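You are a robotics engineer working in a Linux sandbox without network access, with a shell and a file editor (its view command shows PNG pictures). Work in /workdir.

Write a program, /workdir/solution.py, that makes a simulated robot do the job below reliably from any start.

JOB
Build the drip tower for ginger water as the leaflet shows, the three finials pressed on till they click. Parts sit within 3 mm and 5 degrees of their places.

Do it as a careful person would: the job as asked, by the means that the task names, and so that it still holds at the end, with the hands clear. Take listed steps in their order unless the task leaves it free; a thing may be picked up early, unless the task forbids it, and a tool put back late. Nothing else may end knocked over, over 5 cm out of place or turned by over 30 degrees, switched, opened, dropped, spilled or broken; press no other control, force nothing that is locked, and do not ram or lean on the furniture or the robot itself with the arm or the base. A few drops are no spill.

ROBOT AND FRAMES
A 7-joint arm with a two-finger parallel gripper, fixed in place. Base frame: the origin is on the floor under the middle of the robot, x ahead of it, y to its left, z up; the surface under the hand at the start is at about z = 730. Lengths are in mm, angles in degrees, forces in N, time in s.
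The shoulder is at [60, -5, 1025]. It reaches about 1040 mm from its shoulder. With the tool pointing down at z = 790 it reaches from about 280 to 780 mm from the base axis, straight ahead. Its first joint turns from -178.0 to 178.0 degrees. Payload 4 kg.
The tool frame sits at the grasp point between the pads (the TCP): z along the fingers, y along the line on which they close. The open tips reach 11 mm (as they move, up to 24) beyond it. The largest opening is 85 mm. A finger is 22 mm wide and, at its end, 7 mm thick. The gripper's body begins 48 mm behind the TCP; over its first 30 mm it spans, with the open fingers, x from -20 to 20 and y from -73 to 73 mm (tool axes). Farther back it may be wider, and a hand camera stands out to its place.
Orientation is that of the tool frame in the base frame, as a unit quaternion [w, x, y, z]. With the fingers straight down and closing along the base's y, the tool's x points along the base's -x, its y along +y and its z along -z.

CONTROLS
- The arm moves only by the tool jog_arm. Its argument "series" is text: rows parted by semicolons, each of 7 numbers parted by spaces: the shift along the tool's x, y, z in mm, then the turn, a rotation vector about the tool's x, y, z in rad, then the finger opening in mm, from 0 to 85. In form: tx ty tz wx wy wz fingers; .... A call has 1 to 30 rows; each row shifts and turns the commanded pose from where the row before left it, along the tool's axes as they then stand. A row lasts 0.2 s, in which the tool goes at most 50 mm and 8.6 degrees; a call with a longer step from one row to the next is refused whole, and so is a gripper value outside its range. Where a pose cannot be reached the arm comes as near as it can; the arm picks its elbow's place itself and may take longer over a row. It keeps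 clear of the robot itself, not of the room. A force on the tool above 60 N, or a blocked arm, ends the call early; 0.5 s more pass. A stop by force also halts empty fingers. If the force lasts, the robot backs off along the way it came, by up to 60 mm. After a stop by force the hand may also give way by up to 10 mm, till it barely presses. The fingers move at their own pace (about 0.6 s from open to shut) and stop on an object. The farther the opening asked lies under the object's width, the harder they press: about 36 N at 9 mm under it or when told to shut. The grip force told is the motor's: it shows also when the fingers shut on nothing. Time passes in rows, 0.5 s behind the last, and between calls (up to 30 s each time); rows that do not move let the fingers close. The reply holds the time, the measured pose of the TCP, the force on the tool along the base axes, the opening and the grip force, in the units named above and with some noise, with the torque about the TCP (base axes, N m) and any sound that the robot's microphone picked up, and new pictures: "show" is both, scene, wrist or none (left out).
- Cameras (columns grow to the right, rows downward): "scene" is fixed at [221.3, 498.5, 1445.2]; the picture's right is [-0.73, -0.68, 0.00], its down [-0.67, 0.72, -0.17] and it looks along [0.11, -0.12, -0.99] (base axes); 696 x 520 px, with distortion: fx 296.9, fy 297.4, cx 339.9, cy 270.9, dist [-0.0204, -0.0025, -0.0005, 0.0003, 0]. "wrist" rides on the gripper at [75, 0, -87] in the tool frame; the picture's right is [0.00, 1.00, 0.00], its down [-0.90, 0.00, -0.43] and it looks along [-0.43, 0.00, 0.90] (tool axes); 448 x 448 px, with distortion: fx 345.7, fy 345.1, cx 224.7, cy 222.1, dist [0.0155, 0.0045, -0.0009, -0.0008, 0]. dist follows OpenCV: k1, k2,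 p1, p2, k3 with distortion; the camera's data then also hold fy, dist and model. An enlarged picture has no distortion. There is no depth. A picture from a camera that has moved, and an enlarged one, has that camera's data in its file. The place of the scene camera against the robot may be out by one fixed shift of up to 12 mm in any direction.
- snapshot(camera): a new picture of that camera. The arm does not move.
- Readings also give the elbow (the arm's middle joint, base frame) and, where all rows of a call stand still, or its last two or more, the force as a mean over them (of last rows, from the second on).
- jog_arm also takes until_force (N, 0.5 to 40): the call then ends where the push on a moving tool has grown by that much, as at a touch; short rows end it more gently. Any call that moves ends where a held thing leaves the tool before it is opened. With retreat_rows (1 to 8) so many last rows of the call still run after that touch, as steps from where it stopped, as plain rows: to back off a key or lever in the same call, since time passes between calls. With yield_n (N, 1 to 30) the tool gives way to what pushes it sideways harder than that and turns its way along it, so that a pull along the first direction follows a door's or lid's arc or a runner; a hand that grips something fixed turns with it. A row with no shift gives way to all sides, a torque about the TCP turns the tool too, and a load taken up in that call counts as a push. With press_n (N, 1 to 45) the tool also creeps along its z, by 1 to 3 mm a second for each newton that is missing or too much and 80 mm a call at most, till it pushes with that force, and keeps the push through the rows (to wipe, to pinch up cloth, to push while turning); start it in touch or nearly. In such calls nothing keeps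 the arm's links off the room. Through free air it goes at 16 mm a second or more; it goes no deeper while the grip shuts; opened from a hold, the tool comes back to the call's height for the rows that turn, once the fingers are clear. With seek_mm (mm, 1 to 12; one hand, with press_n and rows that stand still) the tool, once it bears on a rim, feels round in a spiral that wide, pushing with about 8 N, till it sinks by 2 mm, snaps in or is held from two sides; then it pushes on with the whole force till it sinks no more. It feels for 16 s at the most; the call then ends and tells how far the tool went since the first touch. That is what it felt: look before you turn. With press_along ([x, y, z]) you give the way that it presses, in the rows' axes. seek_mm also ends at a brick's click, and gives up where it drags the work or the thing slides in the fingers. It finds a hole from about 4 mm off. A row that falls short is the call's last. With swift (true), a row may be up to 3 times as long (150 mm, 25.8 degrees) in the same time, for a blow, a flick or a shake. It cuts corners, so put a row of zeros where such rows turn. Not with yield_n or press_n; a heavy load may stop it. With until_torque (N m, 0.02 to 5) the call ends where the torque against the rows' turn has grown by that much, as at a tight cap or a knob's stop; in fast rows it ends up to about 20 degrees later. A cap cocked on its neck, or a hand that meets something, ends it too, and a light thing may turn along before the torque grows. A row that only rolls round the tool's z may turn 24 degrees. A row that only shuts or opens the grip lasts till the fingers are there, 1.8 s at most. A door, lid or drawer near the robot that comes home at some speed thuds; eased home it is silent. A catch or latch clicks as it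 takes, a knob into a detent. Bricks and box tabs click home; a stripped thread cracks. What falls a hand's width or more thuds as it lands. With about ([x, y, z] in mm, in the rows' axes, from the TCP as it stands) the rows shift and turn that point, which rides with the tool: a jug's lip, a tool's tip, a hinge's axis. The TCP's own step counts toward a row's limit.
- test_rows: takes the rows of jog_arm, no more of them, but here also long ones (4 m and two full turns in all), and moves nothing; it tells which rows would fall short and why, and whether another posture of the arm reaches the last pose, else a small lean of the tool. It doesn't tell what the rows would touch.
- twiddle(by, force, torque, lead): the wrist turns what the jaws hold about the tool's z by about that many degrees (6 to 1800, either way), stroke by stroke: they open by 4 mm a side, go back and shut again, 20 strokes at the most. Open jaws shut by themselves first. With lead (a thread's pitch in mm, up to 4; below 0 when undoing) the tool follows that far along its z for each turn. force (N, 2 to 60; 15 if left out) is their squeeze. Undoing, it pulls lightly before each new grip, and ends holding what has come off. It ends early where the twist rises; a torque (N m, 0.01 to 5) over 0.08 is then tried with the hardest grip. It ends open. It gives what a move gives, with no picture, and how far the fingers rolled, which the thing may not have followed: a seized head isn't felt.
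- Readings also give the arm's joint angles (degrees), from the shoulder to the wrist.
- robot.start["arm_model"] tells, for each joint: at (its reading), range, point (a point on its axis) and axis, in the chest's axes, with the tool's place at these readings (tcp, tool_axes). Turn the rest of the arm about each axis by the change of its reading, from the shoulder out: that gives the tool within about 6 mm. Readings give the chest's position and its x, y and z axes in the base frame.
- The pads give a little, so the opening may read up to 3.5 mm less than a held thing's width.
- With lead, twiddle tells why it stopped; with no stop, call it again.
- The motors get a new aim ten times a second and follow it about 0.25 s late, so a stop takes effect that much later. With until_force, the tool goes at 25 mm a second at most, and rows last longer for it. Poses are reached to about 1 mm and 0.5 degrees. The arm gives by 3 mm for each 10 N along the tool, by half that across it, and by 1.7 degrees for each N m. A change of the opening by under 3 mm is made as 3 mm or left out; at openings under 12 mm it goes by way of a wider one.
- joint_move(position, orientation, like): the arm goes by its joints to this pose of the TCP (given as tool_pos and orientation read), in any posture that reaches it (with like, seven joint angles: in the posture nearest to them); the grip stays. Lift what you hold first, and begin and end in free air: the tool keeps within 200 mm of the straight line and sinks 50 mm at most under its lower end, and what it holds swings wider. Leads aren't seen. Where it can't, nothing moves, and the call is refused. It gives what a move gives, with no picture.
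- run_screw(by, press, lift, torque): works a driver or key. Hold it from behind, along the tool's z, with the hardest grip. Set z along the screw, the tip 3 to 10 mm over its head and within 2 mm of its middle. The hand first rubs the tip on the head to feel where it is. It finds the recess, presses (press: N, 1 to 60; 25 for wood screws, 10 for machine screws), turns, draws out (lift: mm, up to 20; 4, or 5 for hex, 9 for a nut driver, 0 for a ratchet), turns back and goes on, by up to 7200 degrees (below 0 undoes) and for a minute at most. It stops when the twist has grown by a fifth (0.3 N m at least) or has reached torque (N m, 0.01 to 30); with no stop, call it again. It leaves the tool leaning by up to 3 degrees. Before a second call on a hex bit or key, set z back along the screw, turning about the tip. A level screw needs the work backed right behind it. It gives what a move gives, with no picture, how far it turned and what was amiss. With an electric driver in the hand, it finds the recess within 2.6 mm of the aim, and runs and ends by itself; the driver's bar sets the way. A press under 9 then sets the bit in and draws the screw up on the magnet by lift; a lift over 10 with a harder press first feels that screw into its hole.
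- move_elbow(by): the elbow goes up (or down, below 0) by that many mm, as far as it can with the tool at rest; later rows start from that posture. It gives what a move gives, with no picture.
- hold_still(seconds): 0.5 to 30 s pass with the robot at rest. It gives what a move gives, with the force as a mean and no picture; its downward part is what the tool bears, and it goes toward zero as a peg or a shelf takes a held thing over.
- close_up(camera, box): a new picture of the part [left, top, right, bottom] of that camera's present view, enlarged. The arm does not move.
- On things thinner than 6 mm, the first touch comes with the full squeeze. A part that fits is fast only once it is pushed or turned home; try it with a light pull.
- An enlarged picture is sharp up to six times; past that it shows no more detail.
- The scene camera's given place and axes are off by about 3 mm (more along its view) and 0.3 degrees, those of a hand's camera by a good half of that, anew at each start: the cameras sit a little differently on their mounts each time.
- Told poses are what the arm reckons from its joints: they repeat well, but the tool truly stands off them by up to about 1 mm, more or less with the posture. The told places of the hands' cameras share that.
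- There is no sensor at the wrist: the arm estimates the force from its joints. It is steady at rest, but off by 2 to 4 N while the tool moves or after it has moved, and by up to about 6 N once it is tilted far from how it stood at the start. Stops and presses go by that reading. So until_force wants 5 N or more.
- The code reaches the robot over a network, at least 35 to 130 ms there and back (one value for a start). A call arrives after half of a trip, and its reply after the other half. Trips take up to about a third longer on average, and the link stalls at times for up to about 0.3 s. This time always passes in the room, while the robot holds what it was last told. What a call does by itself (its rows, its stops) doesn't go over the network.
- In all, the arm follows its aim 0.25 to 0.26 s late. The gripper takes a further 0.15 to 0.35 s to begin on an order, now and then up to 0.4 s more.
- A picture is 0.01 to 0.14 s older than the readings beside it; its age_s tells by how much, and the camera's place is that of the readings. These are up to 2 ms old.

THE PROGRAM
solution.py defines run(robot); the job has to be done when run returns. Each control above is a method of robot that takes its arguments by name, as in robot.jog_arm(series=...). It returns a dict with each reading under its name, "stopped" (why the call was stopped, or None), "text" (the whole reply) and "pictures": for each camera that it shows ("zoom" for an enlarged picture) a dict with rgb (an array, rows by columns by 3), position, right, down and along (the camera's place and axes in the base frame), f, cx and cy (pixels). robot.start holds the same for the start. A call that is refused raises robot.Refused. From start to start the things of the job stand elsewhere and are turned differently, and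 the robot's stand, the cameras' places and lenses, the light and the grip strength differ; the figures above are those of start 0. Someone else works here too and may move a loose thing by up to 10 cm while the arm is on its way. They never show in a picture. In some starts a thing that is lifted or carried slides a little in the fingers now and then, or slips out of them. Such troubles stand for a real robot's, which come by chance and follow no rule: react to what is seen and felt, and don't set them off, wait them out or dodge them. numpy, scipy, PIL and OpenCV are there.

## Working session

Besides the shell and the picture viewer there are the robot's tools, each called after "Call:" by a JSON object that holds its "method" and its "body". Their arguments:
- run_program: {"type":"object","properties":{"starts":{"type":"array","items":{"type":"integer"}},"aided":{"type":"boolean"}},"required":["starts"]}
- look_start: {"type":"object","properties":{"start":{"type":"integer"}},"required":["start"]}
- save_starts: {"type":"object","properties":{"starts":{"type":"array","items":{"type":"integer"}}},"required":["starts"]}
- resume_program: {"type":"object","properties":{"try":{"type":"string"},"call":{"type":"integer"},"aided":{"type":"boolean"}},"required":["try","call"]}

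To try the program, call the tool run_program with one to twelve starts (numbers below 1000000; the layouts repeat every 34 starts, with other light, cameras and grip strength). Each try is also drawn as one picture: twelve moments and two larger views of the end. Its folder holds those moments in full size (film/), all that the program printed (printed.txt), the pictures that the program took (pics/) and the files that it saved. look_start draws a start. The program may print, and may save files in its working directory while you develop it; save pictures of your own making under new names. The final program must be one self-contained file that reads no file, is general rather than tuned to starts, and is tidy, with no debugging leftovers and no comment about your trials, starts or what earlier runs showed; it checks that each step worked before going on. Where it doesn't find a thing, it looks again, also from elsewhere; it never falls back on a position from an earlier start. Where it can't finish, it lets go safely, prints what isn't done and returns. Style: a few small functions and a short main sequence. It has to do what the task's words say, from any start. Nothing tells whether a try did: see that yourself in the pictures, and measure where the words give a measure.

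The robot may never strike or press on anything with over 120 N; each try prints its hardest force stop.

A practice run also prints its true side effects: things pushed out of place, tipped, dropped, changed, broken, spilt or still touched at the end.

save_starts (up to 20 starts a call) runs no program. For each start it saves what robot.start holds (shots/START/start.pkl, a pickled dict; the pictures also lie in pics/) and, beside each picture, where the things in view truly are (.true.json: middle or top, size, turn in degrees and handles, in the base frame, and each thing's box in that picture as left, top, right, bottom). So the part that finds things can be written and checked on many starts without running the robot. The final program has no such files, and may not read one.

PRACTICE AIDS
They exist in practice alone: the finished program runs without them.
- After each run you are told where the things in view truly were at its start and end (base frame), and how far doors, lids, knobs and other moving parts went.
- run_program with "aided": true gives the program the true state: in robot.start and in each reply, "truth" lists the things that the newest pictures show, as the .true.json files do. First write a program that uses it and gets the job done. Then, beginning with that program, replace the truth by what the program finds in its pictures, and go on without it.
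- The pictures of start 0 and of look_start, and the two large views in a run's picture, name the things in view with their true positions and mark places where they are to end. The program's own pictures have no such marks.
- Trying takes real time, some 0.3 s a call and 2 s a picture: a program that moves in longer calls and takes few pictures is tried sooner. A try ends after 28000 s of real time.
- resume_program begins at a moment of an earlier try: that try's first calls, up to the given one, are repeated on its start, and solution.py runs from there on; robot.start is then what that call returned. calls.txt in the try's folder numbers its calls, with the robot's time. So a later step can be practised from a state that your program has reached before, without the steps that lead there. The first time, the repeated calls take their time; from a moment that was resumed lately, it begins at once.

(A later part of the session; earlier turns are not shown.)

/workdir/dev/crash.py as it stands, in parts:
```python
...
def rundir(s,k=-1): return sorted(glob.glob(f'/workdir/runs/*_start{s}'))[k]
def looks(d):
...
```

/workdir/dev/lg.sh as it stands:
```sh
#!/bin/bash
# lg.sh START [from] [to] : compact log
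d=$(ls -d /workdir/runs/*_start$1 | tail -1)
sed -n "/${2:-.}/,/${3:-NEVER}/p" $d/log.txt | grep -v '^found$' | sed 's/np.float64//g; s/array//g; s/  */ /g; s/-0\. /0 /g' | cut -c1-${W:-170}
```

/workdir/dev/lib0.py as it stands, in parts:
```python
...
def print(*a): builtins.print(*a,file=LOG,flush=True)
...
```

View /workdir/runs/033_start21/film.png

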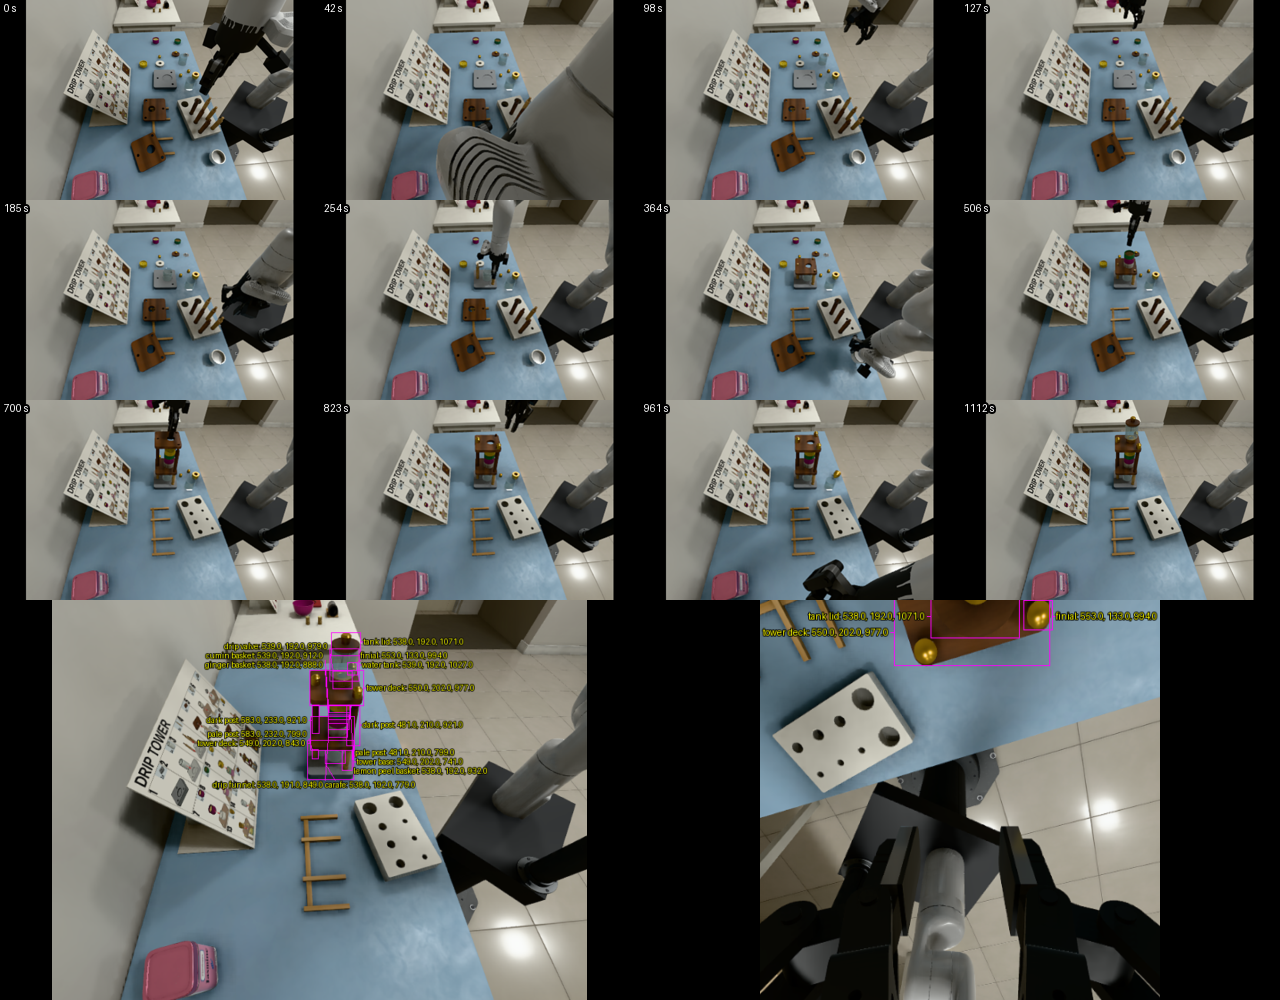

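```bash
cd /workdir/dev && for s in 10 13 14 15 21 23; do echo "--- $s"; grep -c . ../runs/033_start$s/log.txt; grep -E "pressed|TROUBLE|HEARD|detour" ../runs/033_start$s/log.txt | cut -c1-150; done
```

```text
--- 10
302
TROUBLE the cumin basket is not where it was 570.6 [ 284.9 -660.7  783.6]
  HEARD snap 1136.9
  pressed 0 [ 0.8 -0.8  0.7] 13.4 [-0.8, 1.7, 21.4] True
  HEARD snap 1194.0
  pressed 0 [ 1.4 -0.9  0.6] 13.4 [-2.5, 1.9, 25.3] True
  HEARD snap 1251.9
  pressed 0 [ 0.5 -0.9  0.6] 10.5 [-1.6, 2.2, 17.1] True
--- 13
280
  HEARD snap 804.3
  pressed 0 [ 2.  -0.5 -0. ] 13.5 [-2.3, 1.5, 21.9] True
  HEARD snap 857.5
  pressed 0 [ 1.5 -0.5 -0. ] 13.3 [-1.2, 0.8, 20.4] True
  HEARD snap 911.7
  pressed 0 [ 1.2 -0.8 -0.1] 13.4 [-0.9, 1.5, 20.2] True
--- 14
278
  HEARD snap 783.0
  pressed 0 [ 1.4  1.3 -0.3] 16.3 [-0.4, -0.6, 24.5] True
  HEARD snap 841.6
  pressed 0 [ 1.2  2.  -0.1] 16.4 [-1.0, -0.4, 28.0] True
  HEARD snap 898.6
  pressed 0 [0.8 0.4 0.3] 0.0 [0.0, 0.9, 0.0] True
--- 15
291
  HEARD snap 794.4
  pressed 0 [ 1.2  0.3 -0. ] 13.8 [0.0, -1.0, 20.6] True
TROUBLE the finial is not where it was 809.7 [365.8 128.7 786. ]
  HEARD snap 948.4
  pressed 0 [ 1.9  1.1 -0.1] 13.5 [-1.1, 1.0, 24.2] True
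  HEARD snap 1005.1
  pressed 0 [ 0.3  0.3 -0.2] 10.6 [0.5, 0.2, 20.1] True
--- 21
289
  HEARD snap 760.9
  pressed 0 [0.8 0.7 0.7] 10.5 [-0.5, -0.1, 16.4] True
  HEARD snap 812.0
  pressed 0 [-0.3 -0.2  0.8] 0.0 [-0.2, 0.0, 0.9] True
  HEARD snap 871.4
  pressed 0 [0.7 0.1 1. ] 0.0 [-0.5, 0.1, -0.1] True
  HEARD thud 894.2
TROUBLE the valve slipped out of the fingers 894.2 [411.6  69.6 974.3]
--- 23
278
  HEARD snap 775.4
  pressed 0 [ 1.6  0.5 -0.2] 16.2 [-2.4, 0.3, 26.4] True
  HEARD snap 828.5
  pressed 0 [0.4 0.6 0.7] 0.0 [1.0, -0.8, 1.1] True
  HEARD snap 884.5
  pressed 0 [ 1.1  0.3 -0. ] 10.7 [-1.5, 0.4, 20.4] True
```

Call:
{"method": "run_program", "body": {"starts": [24,25,27,28,29,30]}}

```text
start 24: the program ran to its end; ended at 1269 s after 837 calls; force stops 0; side effects: none; picture: runs/034_start24/film.png
truly, at the start (base frame, mm): tower base middle [540.0, -163.0, 741.0], turned 132.0 degrees; pale post middle [288.0, 145.0, 811.0], turned -88.0 degrees; dark post middle [350.0, 146.0, 814.0], turned -88.0 degrees; pale post middle [289.0, 95.0, 811.0], turned -88.0 degrees; dark post middle [351.0, 96.0, 814.0], turned -88.0 degrees; pale post middle [291.0, 45.0, 811.0], turned -88.0 degrees; dark post middle [353.0, 47.0, 814.0], turned -88.0 degrees; tower deck middle [535.0, 298.0, 742.0], turned 161.0 degrees; tower deck middle [580.0, 78.0, 748.0], turned 23.0 degrees; ginger basket middle [594.0, -577.0, 747.0], turned -144.0 degrees; cumin basket middle [338.0, -555.0, 743.0], turned -81.0 degrees; lemon peel basket middle [719.0, -394.0, 743.0], turned 72.0 degrees; carafe middle [369.0, -280.0, 761.0], turned -86.0 degrees; drip funnel middle [292.0, -286.0, 758.0], turned 82.0 degrees; filter disc middle [494.0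, -571.0, 738.0], turned 57.0 degrees; drip valve middle [358.0, -160.0, 754.0], turned 166.0 degrees
truly, at the end (base frame, mm): tower base middle [540.0, -163.0, 741.0], turned 132.0 degrees; pale post middle [507.0, -193.0, 799.0], turned -152.0 degrees; dark post middle [507.0, -193.0, 921.0], turned -152.0 degrees; pale post middle [540.0, -95.0, 799.0], turned -137.0 degrees; dark post middle [609.0, -172.0, 921.0], turned -152.0 degrees; pale post middle [609.0, -172.0, 799.0], turned -77.0 degrees; dark post middle [540.0, -95.0, 921.0], turned -122.0 degrees; tower deck middle [541.0, -163.0, 843.0], turned 132.0 degrees; tower deck middle [541.0, -163.0, 977.0], turned 132.0 degrees; ginger basket middle [552.0, -153.0, 888.0], turned -118.0 degrees; cumin basket middle [551.0, -153.0, 912.0], turned -39.0 degrees; lemon peel basket middle [551.0, -152.0, 932.0], turned 90.0 degrees; carafe middle [552.0, -154.0, 779.0], turned -60.0 degrees; drip funnel middle [552.0, -153.0, 849.0], turned 112.0 degrees; drip valve middle [552.0, -153.0, 979.0], turned 116.0 degrees; water tank middle [551.0, -153.0, 1026.0], turned -64.0 degrees
Trouble: the filter disc is not where it was.
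Trouble: the valve slipped out of the fingers.
Trouble: the lid slipped out of the fingers.
The drip tower is built.

start 25: the program ran to its end; ended at 1077 s after 728 calls; force stops 0; side effects: none; picture: runs/034_start25/film.png
truly, at the start (base frame, mm): tower base middle [495.0, -185.0, 741.0], turned -90.0 degrees; pale post middle [313.0, 173.0, 811.0], turned -88.0 degrees; dark post middle [375.0, 175.0, 814.0], turned -88.0 degrees; pale post middle [314.0, 123.0, 811.0], turned -88.0 degrees; dark post middle [376.0, 125.0, 814.0], turned -88.0 degrees; pale post middle [316.0, 73.0, 811.0], turned -88.0 degrees; dark post middle [378.0, 75.0, 814.0], turned -88.0 degrees; tower deck middle [570.0, 212.0, 748.0], turned -136.0 degrees; tower deck middle [545.0, 24.0, 748.0], turned -98.0 degrees; ginger basket middle [484.0, -612.0, 747.0], turned 178.0 degrees; cumin basket middle [507.0, -525.0, 743.0], turned -79.0 degrees; lemon peel basket middle [345.0, -600.0, 743.0], turned 40.0 degrees; carafe middle [334.0, -286.0, 761.0], turned 53.0 degrees; drip funnel middle [326.0, -189.0, 758.0], turned -149.0 degrees; filter disc middle [335.0, -396.0, 738.0], turned 91.0 degrees; drip valve middle [608.0, -100.0, 754.0], turned -14.0 degrees
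truly, at the end (base frame, mm): tower base middle [495.0, -185.0, 741.0], turned -90.0 degrees; pale post middle [451.0, -133.0, 799.0], turned -148.0 degrees; dark post middle [451.0, -133.0, 921.0], turned -146.0 degrees; pale post middle [450.0, -238.0, 799.0], turned -140.0 degrees; dark post middle [450.0, -238.0, 921.0], turned -133.0 degrees; tower deck middle [496.0, -186.0, 977.0], turned -91.0 degrees; tower deck middle [496.0, -185.0, 843.0], turned -90.0 degrees; ginger basket middle [480.0, -186.0, 888.0], turned -153.0 degrees; cumin basket middle [480.0, -186.0, 912.0], turned -65.0 degrees; lemon peel basket middle [480.0, -187.0, 932.0], turned 71.0 degrees; carafe middle [480.0, -186.0, 779.0], turned 68.0 degrees; drip funnel middle [481.0, -186.0, 849.0], turned -149.0 degrees; drip valve middle [480.0, -185.0, 979.0], turned -29.0 degrees; water tank middle [480.0, -185.0, 1026.0], turned 62.0 degrees; tank lid middle [480.0, -185.0, 1071.0], turned 169.0 degrees; finial middle [450.0, -238.0, 994.0], turned 41.0 degrees
Trouble: the lid is not where it was.
The drip tower is built.

start 27: the program ran to its end; ended at 1938 s after 1115 calls; force stops 0; side effects: none; picture: runs/034_start27/film.png
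truly, at the start (base frame, mm): tower base middle [483.0, -277.0, 741.0], turned -88.0 degrees; pale post middle [343.0, 37.0, 811.0], turned -89.0 degrees; dark post middle [405.0, 38.0, 814.0], turned -89.0 degrees; pale post middle [344.0, -13.0, 811.0], turned -89.0 degrees; dark post middle [406.0, -12.0, 814.0], turned -89.0 degrees; pale post middle [345.0, -63.0, 811.0], turned -89.0 degrees; dark post middle [407.0, -62.0, 814.0], turned -89.0 degrees; tower deck middle [579.0, 97.0, 748.0], turned -174.0 degrees; tower deck middle [568.0, -88.0, 748.0], turned -92.0 degrees; ginger basket middle [410.0, -549.0, 747.0], turned -32.0 degrees; cumin basket middle [368.0, -753.0, 743.0], turned 147.0 degrees; lemon peel basket middle [522.0, -662.0, 743.0], turned -132.0 degrees; carafe middle [308.0, -430.0, 761.0], turned -72.0 degrees; drip funnel middle [320.0, -317.0, 758.0], turned 170.0 degrees; filter disc middle [318.0, -555.0, 738.0], turned 13.0 degrees; drip valve middle [234.0, -245.0, 754.0], turned 59.0 degrees
truly, at the end (base frame, mm): tower base middle [483.0, -277.0, 741.0], turned -88.0 degrees; pale post middle [437.0, -227.0, 799.0], turned -162.0 degrees; dark post middle [437.0, -228.0, 921.0], turned -162.0 degrees; pale post middle [441.0, -331.0, 800.0], turned -131.0 degrees; dark post middle [442.0, -332.0, 921.0], turned -131.0 degrees; dark post middle [529.0, -276.0, 921.0], turned -71.0 degrees; tower deck middle [485.0, -278.0, 977.0], turned -87.0 degrees; tower deck middle [484.0, -277.0, 843.0], turned -88.0 degrees; ginger basket middle [469.0, -278.0, 888.0], turned 1.0 degrees; cumin basket middle [469.0, -277.0, 912.0], turned -165.0 degrees; lemon peel basket middle [469.0, -277.0, 932.0], turned -115.0 degrees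; carafe middle [469.0, -278.0, 779.0], turned -39.0 degrees; drip funnel middle [469.0, -278.0, 849.0], turned -173.0 degrees; drip valve middle [234.0, -245.0, 754.0], turned 59.0 degrees; water tank middle [576.0, -575.0, 766.0], turned 12.0 degrees; tank lid middle [414.0, -449.0, 744.0], turned 178.0 degrees
Trouble: the finial slipped out of the fingers.
Trouble: the finial does not show in its seat.
Trouble: no grip on the finial leaves the hand room.
Trouble: no grip on the finial leaves the hand room.
Trouble: no grip on the finial leaves the hand room.
Trouble: no grip on the finial leaves the hand room.
Not done: still to be set are: finial, valve, tank, lid; only 2 of the finials clicked.

start 28: the program ran to its end; ended at 1277 s after 785 calls; force stops 0; side effects: none; picture: runs/034_start28/film.png
truly, at the start (base frame, mm): tower base middle [566.0, 204.0, 741.0], turned -125.0 degrees; pale post middle [171.0, 373.0, 811.0], turned -39.0 degrees; dark post middle [210.0, 421.0, 814.0], turned -39.0 degrees; pale post middle [210.0, 342.0, 811.0], turned -39.0 degrees; dark post middle [249.0, 390.0, 814.0], turned -39.0 degrees; pale post middle [249.0, 310.0, 811.0], turned -39.0 degrees; dark post middle [288.0, 358.0, 814.0], turned -39.0 degrees; tower deck middle [274.0, 620.0, 736.0], turned -139.0 degrees; tower deck middle [450.0, 428.0, 746.0], turned 55.0 degrees; ginger basket middle [526.0, -57.0, 747.0], turned 127.0 degrees; cumin basket middle [883.0, -124.0, 743.0], turned -63.0 degrees; lemon peel basket middle [740.0, 9.0, 743.0], turned -140.0 degrees; carafe middle [633.0, -5.0, 761.0], turned 51.0 degrees; drip funnel middle [412.0, 65.0, 758.0], turned 7.0 degrees; filter disc middle [784.0, -178.0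, 738.0], turned 10.0 degrees; drip valve middle [187.0, 267.0, 754.0], turned 171.0 degrees
truly, at the end (base frame, mm): tower base middle [566.0, 204.0, 741.0], turned -125.0 degrees; pale post middle [604.0, 179.0, 799.0], turned -104.0 degrees; dark post middle [604.0, 179.0, 921.0], turned -104.0 degrees; pale post middle [500.0, 187.0, 799.0], turned -73.0 degrees; dark post middle [501.0, 187.0, 921.0], turned -73.0 degrees; tower deck middle [567.0, 205.0, 843.0], turned -125.0 degrees; tower deck middle [568.0, 204.0, 977.0], turned -125.0 degrees; ginger basket middle [554.0, 213.0, 888.0], turned 152.0 degrees; cumin basket middle [554.0, 213.0, 912.0], turned -22.0 degrees; lemon peel basket middle [553.0, 212.0, 932.0], turned -114.0 degrees; carafe middle [555.0, 214.0, 779.0], turned 137.0 degrees; drip funnel middle [554.0, 213.0, 849.0], turned 18.0 degrees; drip valve middle [555.0, 213.0, 979.0], turned 137.0 degrees; water tank middle [555.0, 214.0, 1026.0], turned 122.0 degrees; tank lid middle [554.0, 214.0, 1071.0], turned -147.0 degrees; finial middle [604.0, 179.0, 994.0], turned 122.0 degrees
Trouble: the carafe is not where it was.
The drip tower is built.

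start 29: the program ran to its end; ended at 1071 s after 571 calls; force stops 0; side effects: none; picture: runs/034_start29/film.png
truly, at the start (base frame, mm): tower base middle [530.0, 205.0, 741.0], turned -45.0 degrees; pale post middle [190.0, 338.0, 811.0], turned -45.0 degrees; dark post middle [233.0, 382.0, 814.0], turned -45.0 degrees; pale post middle [225.0, 303.0, 811.0], turned -45.0 degrees; dark post middle [269.0, 346.0, 814.0], turned -45.0 degrees; pale post middle [260.0, 267.0, 811.0], turned -45.0 degrees; dark post middle [304.0, 311.0, 814.0], turned -45.0 degrees; tower deck middle [356.0, 587.0, 747.0], turned -174.0 degrees; tower deck middle [472.0, 426.0, 748.0], turned -146.0 degrees; ginger basket middle [783.0, -200.0, 747.0], turned 137.0 degrees; cumin basket middle [860.0, -110.0, 743.0], turned 91.0 degrees; lemon peel basket middle [842.0, 149.0, 743.0], turned 26.0 degrees; carafe middle [515.0, -13.0, 761.0], turned -139.0 degrees; drip funnel middle [221.0, 531.0, 758.0], turned -48.0 degrees; filter disc middle [638.0, 4.0, 738.0], turned 148.0 degrees; drip valve middle [346.0, 147.0, 754.0], turned -10.0 degrees
truly, at the end (base frame, mm): tower base middle [530.0, 205.0, 741.0], turned -45.0 degrees; pale post middle [563.0, 237.0, 800.0], turned -105.0 degrees; dark post middle [233.0, 382.0, 814.0], turned -45.0 degrees; pale post middle [462.0, 210.0, 800.0], turned -105.0 degrees; dark post middle [269.0, 346.0, 814.0], turned -45.0 degrees; pale post middle [536.0, 137.0, 800.0], turned -90.0 degrees; dark post middle [304.0, 311.0, 814.0], turned -45.0 degrees; tower deck middle [356.0, 587.0, 747.0], turned -174.0 degrees; tower deck middle [531.0, 206.0, 843.0], turned -45.0 degrees; ginger basket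 middle [888.0, 133.0, 757.0], turned 131.0 degrees; cumin basket middle [860.0, -110.0, 743.0], turned 91.0 degrees; lemon peel basket middle [838.0, 158.0, 743.0], turned 27.0 degrees; carafe middle [520.0, 194.0, 779.0], turned -109.0 degrees; drip funnel middle [520.0, 195.0, 849.0], turned -93.0 degrees; filter disc middle [520.0, 196.0, 862.0], turned 176.0 degrees; drip valve middle [346.0, 147.0, 754.0], turned -10.0 degrees
Trouble: the ginger basket slipped out of the fingers.
Trouble: no grip on the ginger basket leaves the hand room.
Trouble: no grip on the ginger basket leaves the hand room.
Trouble: no grip on the ginger basket leaves the hand room.
Trouble: no grip on the ginger basket leaves the hand room.
Not done: still to be set are: ginger basket, cumin basket, lemon peel basket, dark post, dark post, dark post, deck, finial, finial, finial, valve, tank, lid; only 0 of the finials clicked.

start 30: the program ran to its end; ended at 1001 s after 658 calls; force stops 0; side effects: none; picture: runs/034_start30/film.png
truly, at the start (base frame, mm): tower base middle [601.0, 205.0, 741.0], turned -45.0 degrees; pale post middle [257.0, 347.0, 811.0], turned -41.0 degrees; dark post middle [297.0, 394.0, 814.0], turned -41.0 degrees; pale post middle [294.0, 314.0, 811.0], turned -41.0 degrees; dark post middle [335.0, 361.0, 814.0], turned -41.0 degrees; pale post middle [332.0, 281.0, 811.0], turned -41.0 degrees; dark post middle [373.0, 328.0, 814.0], turned -41.0 degrees; tower deck middle [409.0, 573.0, 745.0], turned 19.0 degrees; tower deck middle [552.0, 405.0, 748.0], turned -156.0 degrees; ginger basket middle [584.0, -15.0, 747.0], turned -76.0 degrees; cumin basket middle [806.0, -226.0, 743.0], turned 140.0 degrees; lemon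 peel basket middle [928.0, 105.0, 743.0], turned 72.0 degrees; carafe middle [450.0, 151.0, 761.0], turned -81.0 degrees; drip funnel middle [532.0, 75.0, 758.0], turned 50.0 degrees; filter disc middle [924.0, -133.0, 738.0], turned -80.0 degrees; drip valve middle [334.0, 171.0, 754.0], turned -74.0 degrees
truly, at the end (base frame, mm): tower base middle [601.0, 205.0, 741.0], turned -45.0 degrees; dark post middle [633.0, 237.0, 921.0], turned -119.0 degrees; pale post middle [533.0, 210.0, 799.0], turned -101.0 degrees; dark post middle [533.0, 210.0, 921.0], turned -101.0 degrees; tower deck middle [602.0, 205.0, 977.0], turned -45.0 degrees; tower deck middle [601.0, 205.0, 843.0], turned -45.0 degrees; ginger basket middle [591.0, 195.0, 888.0], turned -61.0 degrees; cumin basket middle [592.0, 195.0, 912.0], turned 170.0 degrees; lemon peel basket middle [591.0, 195.0, 932.0], turned 86.0 degrees; carafe middle [591.0, 194.0, 779.0], turned -81.0 degrees; drip funnel middle [591.0, 194.0, 849.0], turned 51.0 degrees; drip valve middle [590.0, 194.0, 979.0], turned -87.0 degrees; water tank middle [591.0, 194.0, 1027.0], turned -142.0 degrees; tank lid middle [590.0, 195.0, 1071.0], turned 70.0 degrees; finial middle [607.0, 137.0, 994.0], turned 12.0 degrees; finial middle [533.0, 210.0, 994.0], turned -159.0 degrees
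The drip tower is built.
```

```bash
cd /workdir/dev && W=190 ./lg.sh 29 "== ginger" | head -60; echo ======; W=190 ./lg.sh 27 "== finial" | head -110
```

```text
== ginger basket 459.1
plan cost 0.7
pick ginger basket [ 783.5 -198.6 747. ] tilt 8 lean 8 [ 0.1 0. 38.2]
 sight 0.57 [-1.5 -0.9 0 ] t0.0
 sight 0.73 [0.2 0.1 0. ] t0.0
 sight 0.71 [-0.1 0.1 0. ] t0.0
 width 53.6 54 [-0.6 0.1 -0.3]
 hold #0 0.77 0.77 [ 0.5 0.1 -0.4] [-0.1 0.1 0 ] foot [ 0.5 0.1 -0.4] w 53.6
 HEARD thud 483.7
 move False [713.2 19.4 965.2] stopped in row 12: the held thing left the tool; the commanded pose is now the measured one [-1.8, -0.8, -1.1] 0.0 483.7
TROUBLE the ginger basket slipped out of the fingers 483.7 [713.2 19.4 965.2]
found lemon peel basket 0.65 [839. 159. 730.]|
 identify ginger basket [400.8 816.2 747. ] ginger basket 0.14 [412. 813. 758.] t93| ginger basket 0.12 [387. 820. 747.] t0| tank 0.07 [383. 796. 759.] t87| ginger basket 0.07 [380. 820. 747
 identify ginger basket [890.2 136.4 747. ] ginger basket 0.69 [888. 133. 757.] t90| tank 0.21 [891. 140. 757.] t91| tank 0.17 [891. 136. 767.] t0| ginger basket 0.15 [889. 133. 747.] t0|
 identify tank [380. 776. 758.9] tank 0.11 [384. 788. 759.] t92| tank 0.10 [386. 796. 767.] t180| tank 0.08 [385. 788. 767.] t0|
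 identify tank [370. 814. 758.9] tank 0.06 [365. 802. 767.] t180| tank 0.06 [370. 799. 759.] t92| tank 0.05 [365. 800. 767.] t0|
 identify tank [236. 206. 758.9] tank 0.13 [231. 193. 767.] t0| tank 0.01 [217. 224. 760.] t92| tank 0.00 [217. 208. 767.] t180|
plan cost 18.0
detour cost 60.0 None
plan cost 29.0
detour cost 60.0 None
plan cost 44.0
detour cost 60.0 None
plan cost 44.0
detour cost 60.0 None
TROUBLE no grip on the ginger basket leaves the hand room 671.2 [ 192.6 154.8 1010.2]
 identify tank [601. 317.3 767. ] tank 0.57 [601. 317. 767.] t0|
plan cost 18.0
detour cost 60.0 None
plan cost 29.0
detour cost 60.0 None
plan cost 44.0
detour cost 60.0 None
plan cost 44.0
detour cost 60.0 None
TROUBLE no grip on the ginger basket leaves the hand room 786.8 [471.8 242.2 979.5]
 identify tank [601.1 317.4 767. ] tank 0.56 [601. 317. 767.] t0|
plan cost 18.0
detour cost 60.0 None
plan cost 29.0
detour cost 60.0 None
plan cost 44.0
detour cost 60.0 None
plan cost 44.0
detour cost 60.0 None
TROUBLE no grip on the ginger basket leaves the hand room 901.7 [472.4 241.8 979.4]
 identify tank [600.9 317.5 767. ] tank 0.56 [601. 317. 767.] t0| lid 0.03 [602. 318. 744.] t0|
 identify lid [ 612.1 -142.9 744. ] lid 0.65 [ 611. -143. 744.] t0|
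plan cost 18.0
detour cost 60.0 None
plan cost 29.0
detour cost 60.0 None
plan cost 44.0
detour cost 60.0 None
plan cost 44.0
detour cost 60.0 None
TROUBLE no grip on the ginger basket leaves the hand room 1035.4 [ 429.3 -95.1 1014. ]
======
== finial 762.6
plan cost 0.4
pick finial [ 623.7 -344.1 741. ] tilt 0 lean 0 [0 0. 30.8]
 sight 0.91 [0 -0.5 0 ] t0.0
 sight 0.93 [-0.2 0 0 ] t0.0
 sight 0.93 [ 0.1 -0.4 0 ] t0.0
 width 20.9 22 [ 0. -0.3 0.1]
 hold #2 0.86 0.86 0.82 0.82 [-0.1 0.5 0 ] [0 0. 0.] foot [-0.1 0.5 0 ] w 20.9
 hold #2 0.88 0.88 0.88 0.88 [-0.1 0.1 -0.1] [0 0. 0.] foot [-0.1 0.1 -0.1] w 20.9
 seat 0.63 [ 0.4 -0.3 0 ] drift [ 1. -0.5 0 ]
 lag [ 0. -0.6 -0.7]
 in [ 0.4 -0.7 1.4] [-0.9, -1.3, 0.8] 
 lag [ 0.6 -0.1 -1.2]
 in [ 1.3 -0.4 1.1] [-2.2, -0.3, 1.1] 
 HEARD snap 819.0
 pressed 0 [ 0.8 -1.1 -0.4] 16.5 [-1.7, 0.5, 24.4] True
 placed 0.95 [-0.3 -0.3 -0.4] t0.1 c0.99
== finial 822.4
plan cost 0.4
pick finial [ 575.1 -432.3 741. ] tilt 0 lean 0 [0 0. 30.8]
 sight 0.87 [ 0. -0.5 0 ] t0.0
 sight 0.88 [-0.5 0.3 0 ] t0.0
 sight 0.91 [-0.1 -0.2 0 ] t0.0
 width 20.9 22 [0.5 0.3 1.5]
 hold #2 0.88 0.88 0.85 0.85 [-0.1 0.3 0.1] [0 0. 0.] foot [-0.1 0.3 0.1] w 20.9
 HEARD thud 842.7
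 move False [ 574.8 -432.8 937.4] stopped in row 4: the held thing left the tool; the commanded pose is now the measured one [-1.1, -1.4, -2.1] 0.0 842.7
TROUBLE the finial slipped out of the fingers 842.7 [ 574.8 -432.8 937.4]
found finial 0.54 [ 531. -516. 730.]|
 identify finial [ 530.6 -515.9 741. ] finial 0.40 [ 532. -517. 741.] t0| finial 0.33 [ 530. -514. 741.] t180| finial 0.33 [ 531. -517. 740.] t86| ring 0.02 [ 539. -501. 759.] t87|
 identify ring [ 491.4 -447.4 739. ] ring 0.44 [ 490. -447. 739.] t0| ring 0.42 [ 490. -447. 739.] t180| ring 0.19 [ 474. -432. 759.] t94| lid 0.03 [ 491. -447. 744.] t0|
 identify lid [ 414.5 -449.2 744. ] lid 0.64 [ 414. -449. 744.] t0|
plan cost 1.1
pick finial [ 432.8 -628.2 741. ] tilt 8 lean 8 [ 0.6 0. 30.9]
 sight 0.88 [-0.2 0.1 0 ] t0.0
 sight 0.91 [-0.3 0.2 0 ] t0.0
 sight 0.94 [ 0.3 -0.2 0 ] t0.0
 width 20.9 22 [-0.2 0.4 0.1]
 hold #2 0.92 0.92 0.90 0.90 [0.1 0.4 0.1] [0 0. -0.] foot [0.1 0.4 0.1] w 20.9
 hold #2 0.87 0.87 0.87 0.87 [0.1 0.3 0.1] [0 0. -0.] foot [0.1 0.3 0.1] w 20.9
 seat 0.55 [0.2 0.1 0. ] drift [ 1.2 -0.5 0. ]
 lag [ 0.1 0.2 -0.4]
 in [ 1.1 -0.5 1.7] [0.3, -1.0, -0.4] 
 lag [ 0. 0. -0.7]
 in [ 0.4 -0.2 1.3] [-1.2, 0.0, 0.4] 
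 HEARD snap 1054.5
 pressed 0 [ 1.6 -1.1 -0.2] 13.5 [-3.0, 0.5, 23.4] True
 placed 0.82 [0 -0.3 -0.6] t0.1 c0.98
== finial 1057.7
plan cost 0.4
pick finial [ 532.3 -517.4 741. ] tilt 0 lean 0 [0 0. 30.8]
 sight 0.52 [-1.3 0.8 0 ] t0.0
 sight 0.50 [ 2.6 -4. 0. ] t0.0
 sight 0.49 [-2.3 1.8 0 ] t0.0
 width 21.3 22 [-0.4 0.1 -0.1]
 hold #3 0.26 0.40 0.26 0.51 [0 0.2 -5. ] [0 0 -0.] foot [0 0.2 -5. ] w 21.3
 hold #2 0.47 0.47 0.48 0.43 [-0.1 0.1 0 ] [0 0 -0.] foot [-0.1 0.1 0 ] w 21.3
 seat 0.57 [-0.5 -0.1 0. ] drift [ 0.7 -0.6 0. ]
 lag [ 0.5 -0.1 1.1]
 in [ 0.6 -0.6 14.9] [-0.8, 0.1, 0.2] 
 hold #2 0.48 0.58 0.44 0.44 [-0.1 -0.1 0 ] [ 0. 0 0.] foot [-0.1 -0.1 0 ] w 20.9
 lag [-0.6 0.3 1.2]
 in [-0.2 -0.2 14.9] [-0.7, -0.9, 0.3] 
 hold #2 0.44 0.59 0.43 0.46 [0. 0.1 0. ] [0 0 0.] foot [0. 0.1 0. ] w 20.9
 lag [-0.4 0.2 0.9]
 in [-0.1 0.1 14.8] [-1.7, -1.0, 1.3] 
 hold #2 0.46 0.55 0.44 0.44 [0.1 0.2 0. ] [0 0 -0.] foot [0.1 0.2 0. ] w 20.9
 lag [-0.3 0.6 0.8]
 in [-0.3 0.7 14.8] [-1.2, -1.2, 0.2] 
 hold #2 0.49 0.54 0.43 0.46 [0 0.3 0 ] [0 0 -0.] foot [0 0.3 0 ] w 20.9
 lag [ 0.2 -0.8 1.1]
 in [ 0.5 -0.7 15. ] [-1.6, -0.7, -0.4] 
 hold #2 0.39 0.54 0.44 0.43 [-0.3 -0.2 -0.2] [ 0. 0 0.] foot [-0.3 -0.2 -0.2] w 20.9
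 lag [-0.1 0.4 0.9]
 in [ 0.3 -0.1 15.3] [-1.6, -1.5, 0.7] 
 hold #2 0.46 0.53 0.44 0.44 [0.2 0.1 0.1] [0 0. -0.] foot [0.2 0.1 0.1] w 20.9
 lag [-0.5 0.2 1. ]
 in [-0.7 0. 15.1] [-0.5, -0.9, 0.2] 
 hold #2 0.46 0.51 0.43 0.44 [-0.1 -0.1 0 ] [ 0. 0 0.] foot [-0.1 -0.1 0 ] w 20.9
 lag [0.6 0.3 1. ]
 in [ 0.1 0.5 14.9] [0.1, -0.7, -0.7] 
 hold #3 0.47 0.53 0.44 0.49 [-0.3 -0.1 15.9] [0. 0. 0.] foot [-0.3 -0.1 15.9] w 20.9
 lag [ 0.6 -0.1 0. ]
 in [ 0.5 -0.3 -0.9] [0.0, 0.4, 0.1] 
 HEARD thud 1146.8
 lag [ 0.1 0.3 -0.5]
 in [ 0.4 -0.4 -11.9] [-1.6, -1.2, -0.2] 
 pressed 0 [ 3. -5. -12.6] 35.3 [-4.4, 1.2, 51.9] False
 lag [-0.1 0. -0.1]
 in [ 0.2 -0.5 -12.1] [-1.2, 0.6, 0.6] 
 pressed 0 [ 3. -4.5 -12.8] 35.3 [-3.4, 0.2, 53.3] False
 lag [ 0.2 -0.1 -0.6]
 in [ 0.4 -0.3 -12.2] [-0.8, -0.2, 0.5] 
 pressed 0 [ 2.2 -4.4 -12.5] 35.7 [-3.8, -0.2, 52.9] False
 placed 0.01 [-1.5 0.8 0.6] t0.6 c0.00
 placed 0.04 [0.2 0.3 0.1] t0.2 c0.03
 placed 0.02 [0.2 1.3 0.1] t0.1 c0.02
 placed 0.05 [-2.1 -1.2 -0.2] t0.1 c0.04
TROUBLE the finial does not show in its seat 1250.8 [ 358.2 -259.6 1149.7]
 identify finial [ 402. -345.8 741. ] finial 0.67 [ 401. -345. 740.] t89| finial 0.28 [ 403. -345. 741.] t180| finial 0.24 [ 402. -346. 741.] t0| ring 0.17 [ 411. -326. 759.] t89|
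 identify ring [ 491.4 -447.4 739. ] ring 0.43 [ 490. -447. 739.] t0| ring 0.42 [ 490. -447. 739.] t180| ring 0.21 [ 474. -433. 758.] t95| lid 0.03 [ 491. -447. 744.] t0|
 identify lid [ 414.6 -449.2 744. ] lid 0.65 [ 414. -449. 744.] t0|
plan cost 18.0
detour cost 60.0 None
plan cost 29.0
detour cost 60.0 None
plan cost 44.0
detour cost 60.0 None
plan cost 44.0
detour cost 60.0 None
```

View /workdir/runs/034_start27/film.png

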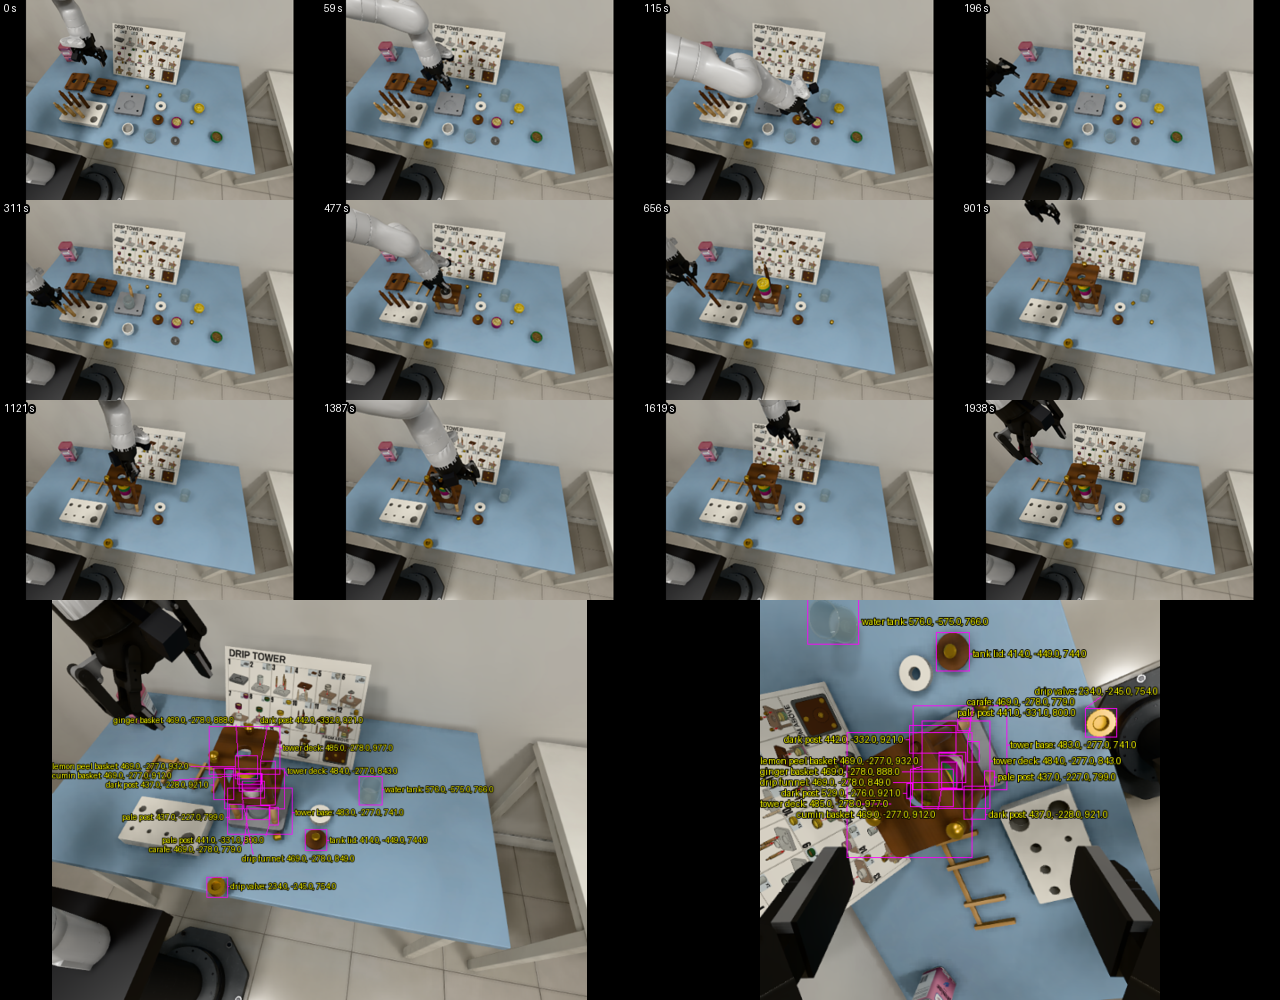

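```bash
cd /workdir/dev && cat t11.py crash.py | head -70; python3 t11.py 27 905 945 330
```

```text
from crash import *
# t11.py START tag name [t0 t1]: overlays
L=looks(rundir(sys.argv[1])); t0,t1=float(sys.argv[2]),float(sys.argv[3]); ims=[]
from PIL import ImageDraw
S=int(sys.argv[4]) if len(sys.argv)>4 else 400
for l in L:
    if t0<=l['time']<=t1:
        v=view_of(l); v.rgb=255*(v.rgb/255)**0.7; v.free0=v.free
        ex=l['extra'] if isinstance(l['extra'],list) else [l['extra']]
        if l['tag'] in('base','hold'): ex=[e.moved(l['at']) for e in ex]
        im=Image.fromarray(v.rgb.clip(0,255).astype('u1')).resize((S,S),Image.LANCZOS); D=ImageDraw.Draw(im); k=S/v.rgb.shape[1]
        for x,y in (v.project(outline(v,ex)[0])+.5)*k-.5: D.rectangle([x,y,x+1,y+1],fill=(0,255,0))
        D.text((3,3),'%s %.0f'%(l['tag'],l['time']),fill='red'); ims.append(im)
hcat(ims,'../v/a.png',1640)
from data import *
np.set_printoptions(precision=1,suppress=True,linewidth=170)
SH={s.name:s for s in [*STOCK,LEAFLET]}
def un(v):
    if isinstance(v,tuple) and v and isinstance(v[0],str) and v[0]=='T': return Thing(SH[v[1]],v[2])
    if isinstance(v,list): return [un(x) for x in v]
    if isinstance(v,dict): return {k:un(x) for k,x in v.items()}
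    return v
def crash(d,k=0): return {n:un(l) for n,l in pickle.load(open(d+f'/crash{k}.pkl','rb'))}

from util import load
import json
def rundir(s,k=-1): return sorted(glob.glob(f'/workdir/runs/*_start{s}'))[k]
def looks(d):
    L=un(pickle.load(open(d+'/looks.pkl','rb')))
    J=[(f,json.load(open(f))) for f in sorted(glob.glob(d+'/pics/*.json')) if 'true' not in f and 'scene' not in f]
    k=0
    for l in L:
        p=l['told'][:3,3]+l['offset']
        e=[np.linalg.norm(np.array(j['position'])-p)+abs(j['cx']-l['lens'][0,2])+abs(j['cy']-l['lens'][1,2])+abs(j['f']-l['lens'][0,0])+1e-4*i+(i<k)*0.3 for i,(f,j) in enumerate(J)]
        k=int(np.argmin(e)); l['file']=J[k][0]; k+=1
    return L
def view_of(l,corr=None): return View(load(l['file']),l['at'],l['width'],l['tint'],l['offset'],l['correction'] if corr is None else corr)
def surveys(d):
    """groups of wrist views of a run"""
    try: l=un(pickle.load(open(d+'/looks.pkl','rb')))[-1]
    except Exception: l=None
    fs=sorted(glob.glob(d+'/pics/*_wrist.png'),key=lambda f:int(f.split('/')[-1].split('_')[0]))[1:]
    ns=[int(f.split('/')[-1].split('_')[0]) for f in fs]
    groups=[[]]
    for i,f in enumerate(fs):
        if i and ns[i]-ns[i-1]>7: groups.append([])
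        groups[-1].append(f)
    if l: mount=inverse(l['at'])@l['told']; off,corr=l['offset'],l['correction']
    else: mount=pose(CAMERA,np.c_[[0,1,0],[-.9,0,-.43],[-.43,0,.9]]); off,corr=np.zeros(3),None
    def mk(g):
        P=[load(f) for f in g]; tint=table_tint(P); V=[]
        for p in P:
            told=pose(p['position']-off,Rotation.from_matrix(np.c_[p['right'],p['down'],p['along']]).as_matrix())
            V.append(View(p,told@np.linalg.inv(mount),85,tint,off,corr))
        return V
    return [lambda g=g:mk(g) for g in groups]Traceback (most recent call last):
  File "/workdir/dev/t11.py", line 14, in <module>
    hcat(ims,'../v/a.png',1640)
    ~~~~^^^^^^^^^^^^^^^^^^^^^^^
  File "/workdir/dev/util.py", line 32, in hcat
    m=Image.new('RGB',(max(p[0]+i.width for p,i in zip(pos,ims)),y+h))
                       ~~~^^^^^^^^^^^^^^^^^^^^^^^^^^^^^^^^^^^^^^
ValueError: max() iterable argument is empty
```

```bash
cd /workdir/dev && python3 - <<'E'
from crash import *
L=looks(rundir(27))
for l in L:
    if l['time']>840 and l['time']<1400: print(l['tag'],l['time'],end=' | ')
E
python3 t11.py 27 860 1085 330
```

```text
hold 841.2 | identify 947.3 | identify 947.3 | identify 974.3 | identify 974.3 | identify 974.3 | identify 997.3 | identify 997.3 | identify 997.3 | sight 1006.8 | sight 1010.8 | sight 1013.1 | hold 1017.4 | hold 1024.4 | seat 1026.2 | placed 1057.7 | sight 1065.2 | sight 1069.3 | sight 1071.3 | hold 1075.5 | hold 1080.1 | seat 1081.9 | hold 1088.5 | hold 1095.2 | hold 1102.0 | hold 1108.9 | hold 1115.7 | hold 1122.5 | hold 1129.2 | hold 1136.0 | placed 1235.3 | placed 1250.8 | placed 1250.8 | placed 1250.8 | identify 1351.1 | identify 1351.1 | identify 1378.8 | identify 1378.8 | identify 1378.8 | 
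```

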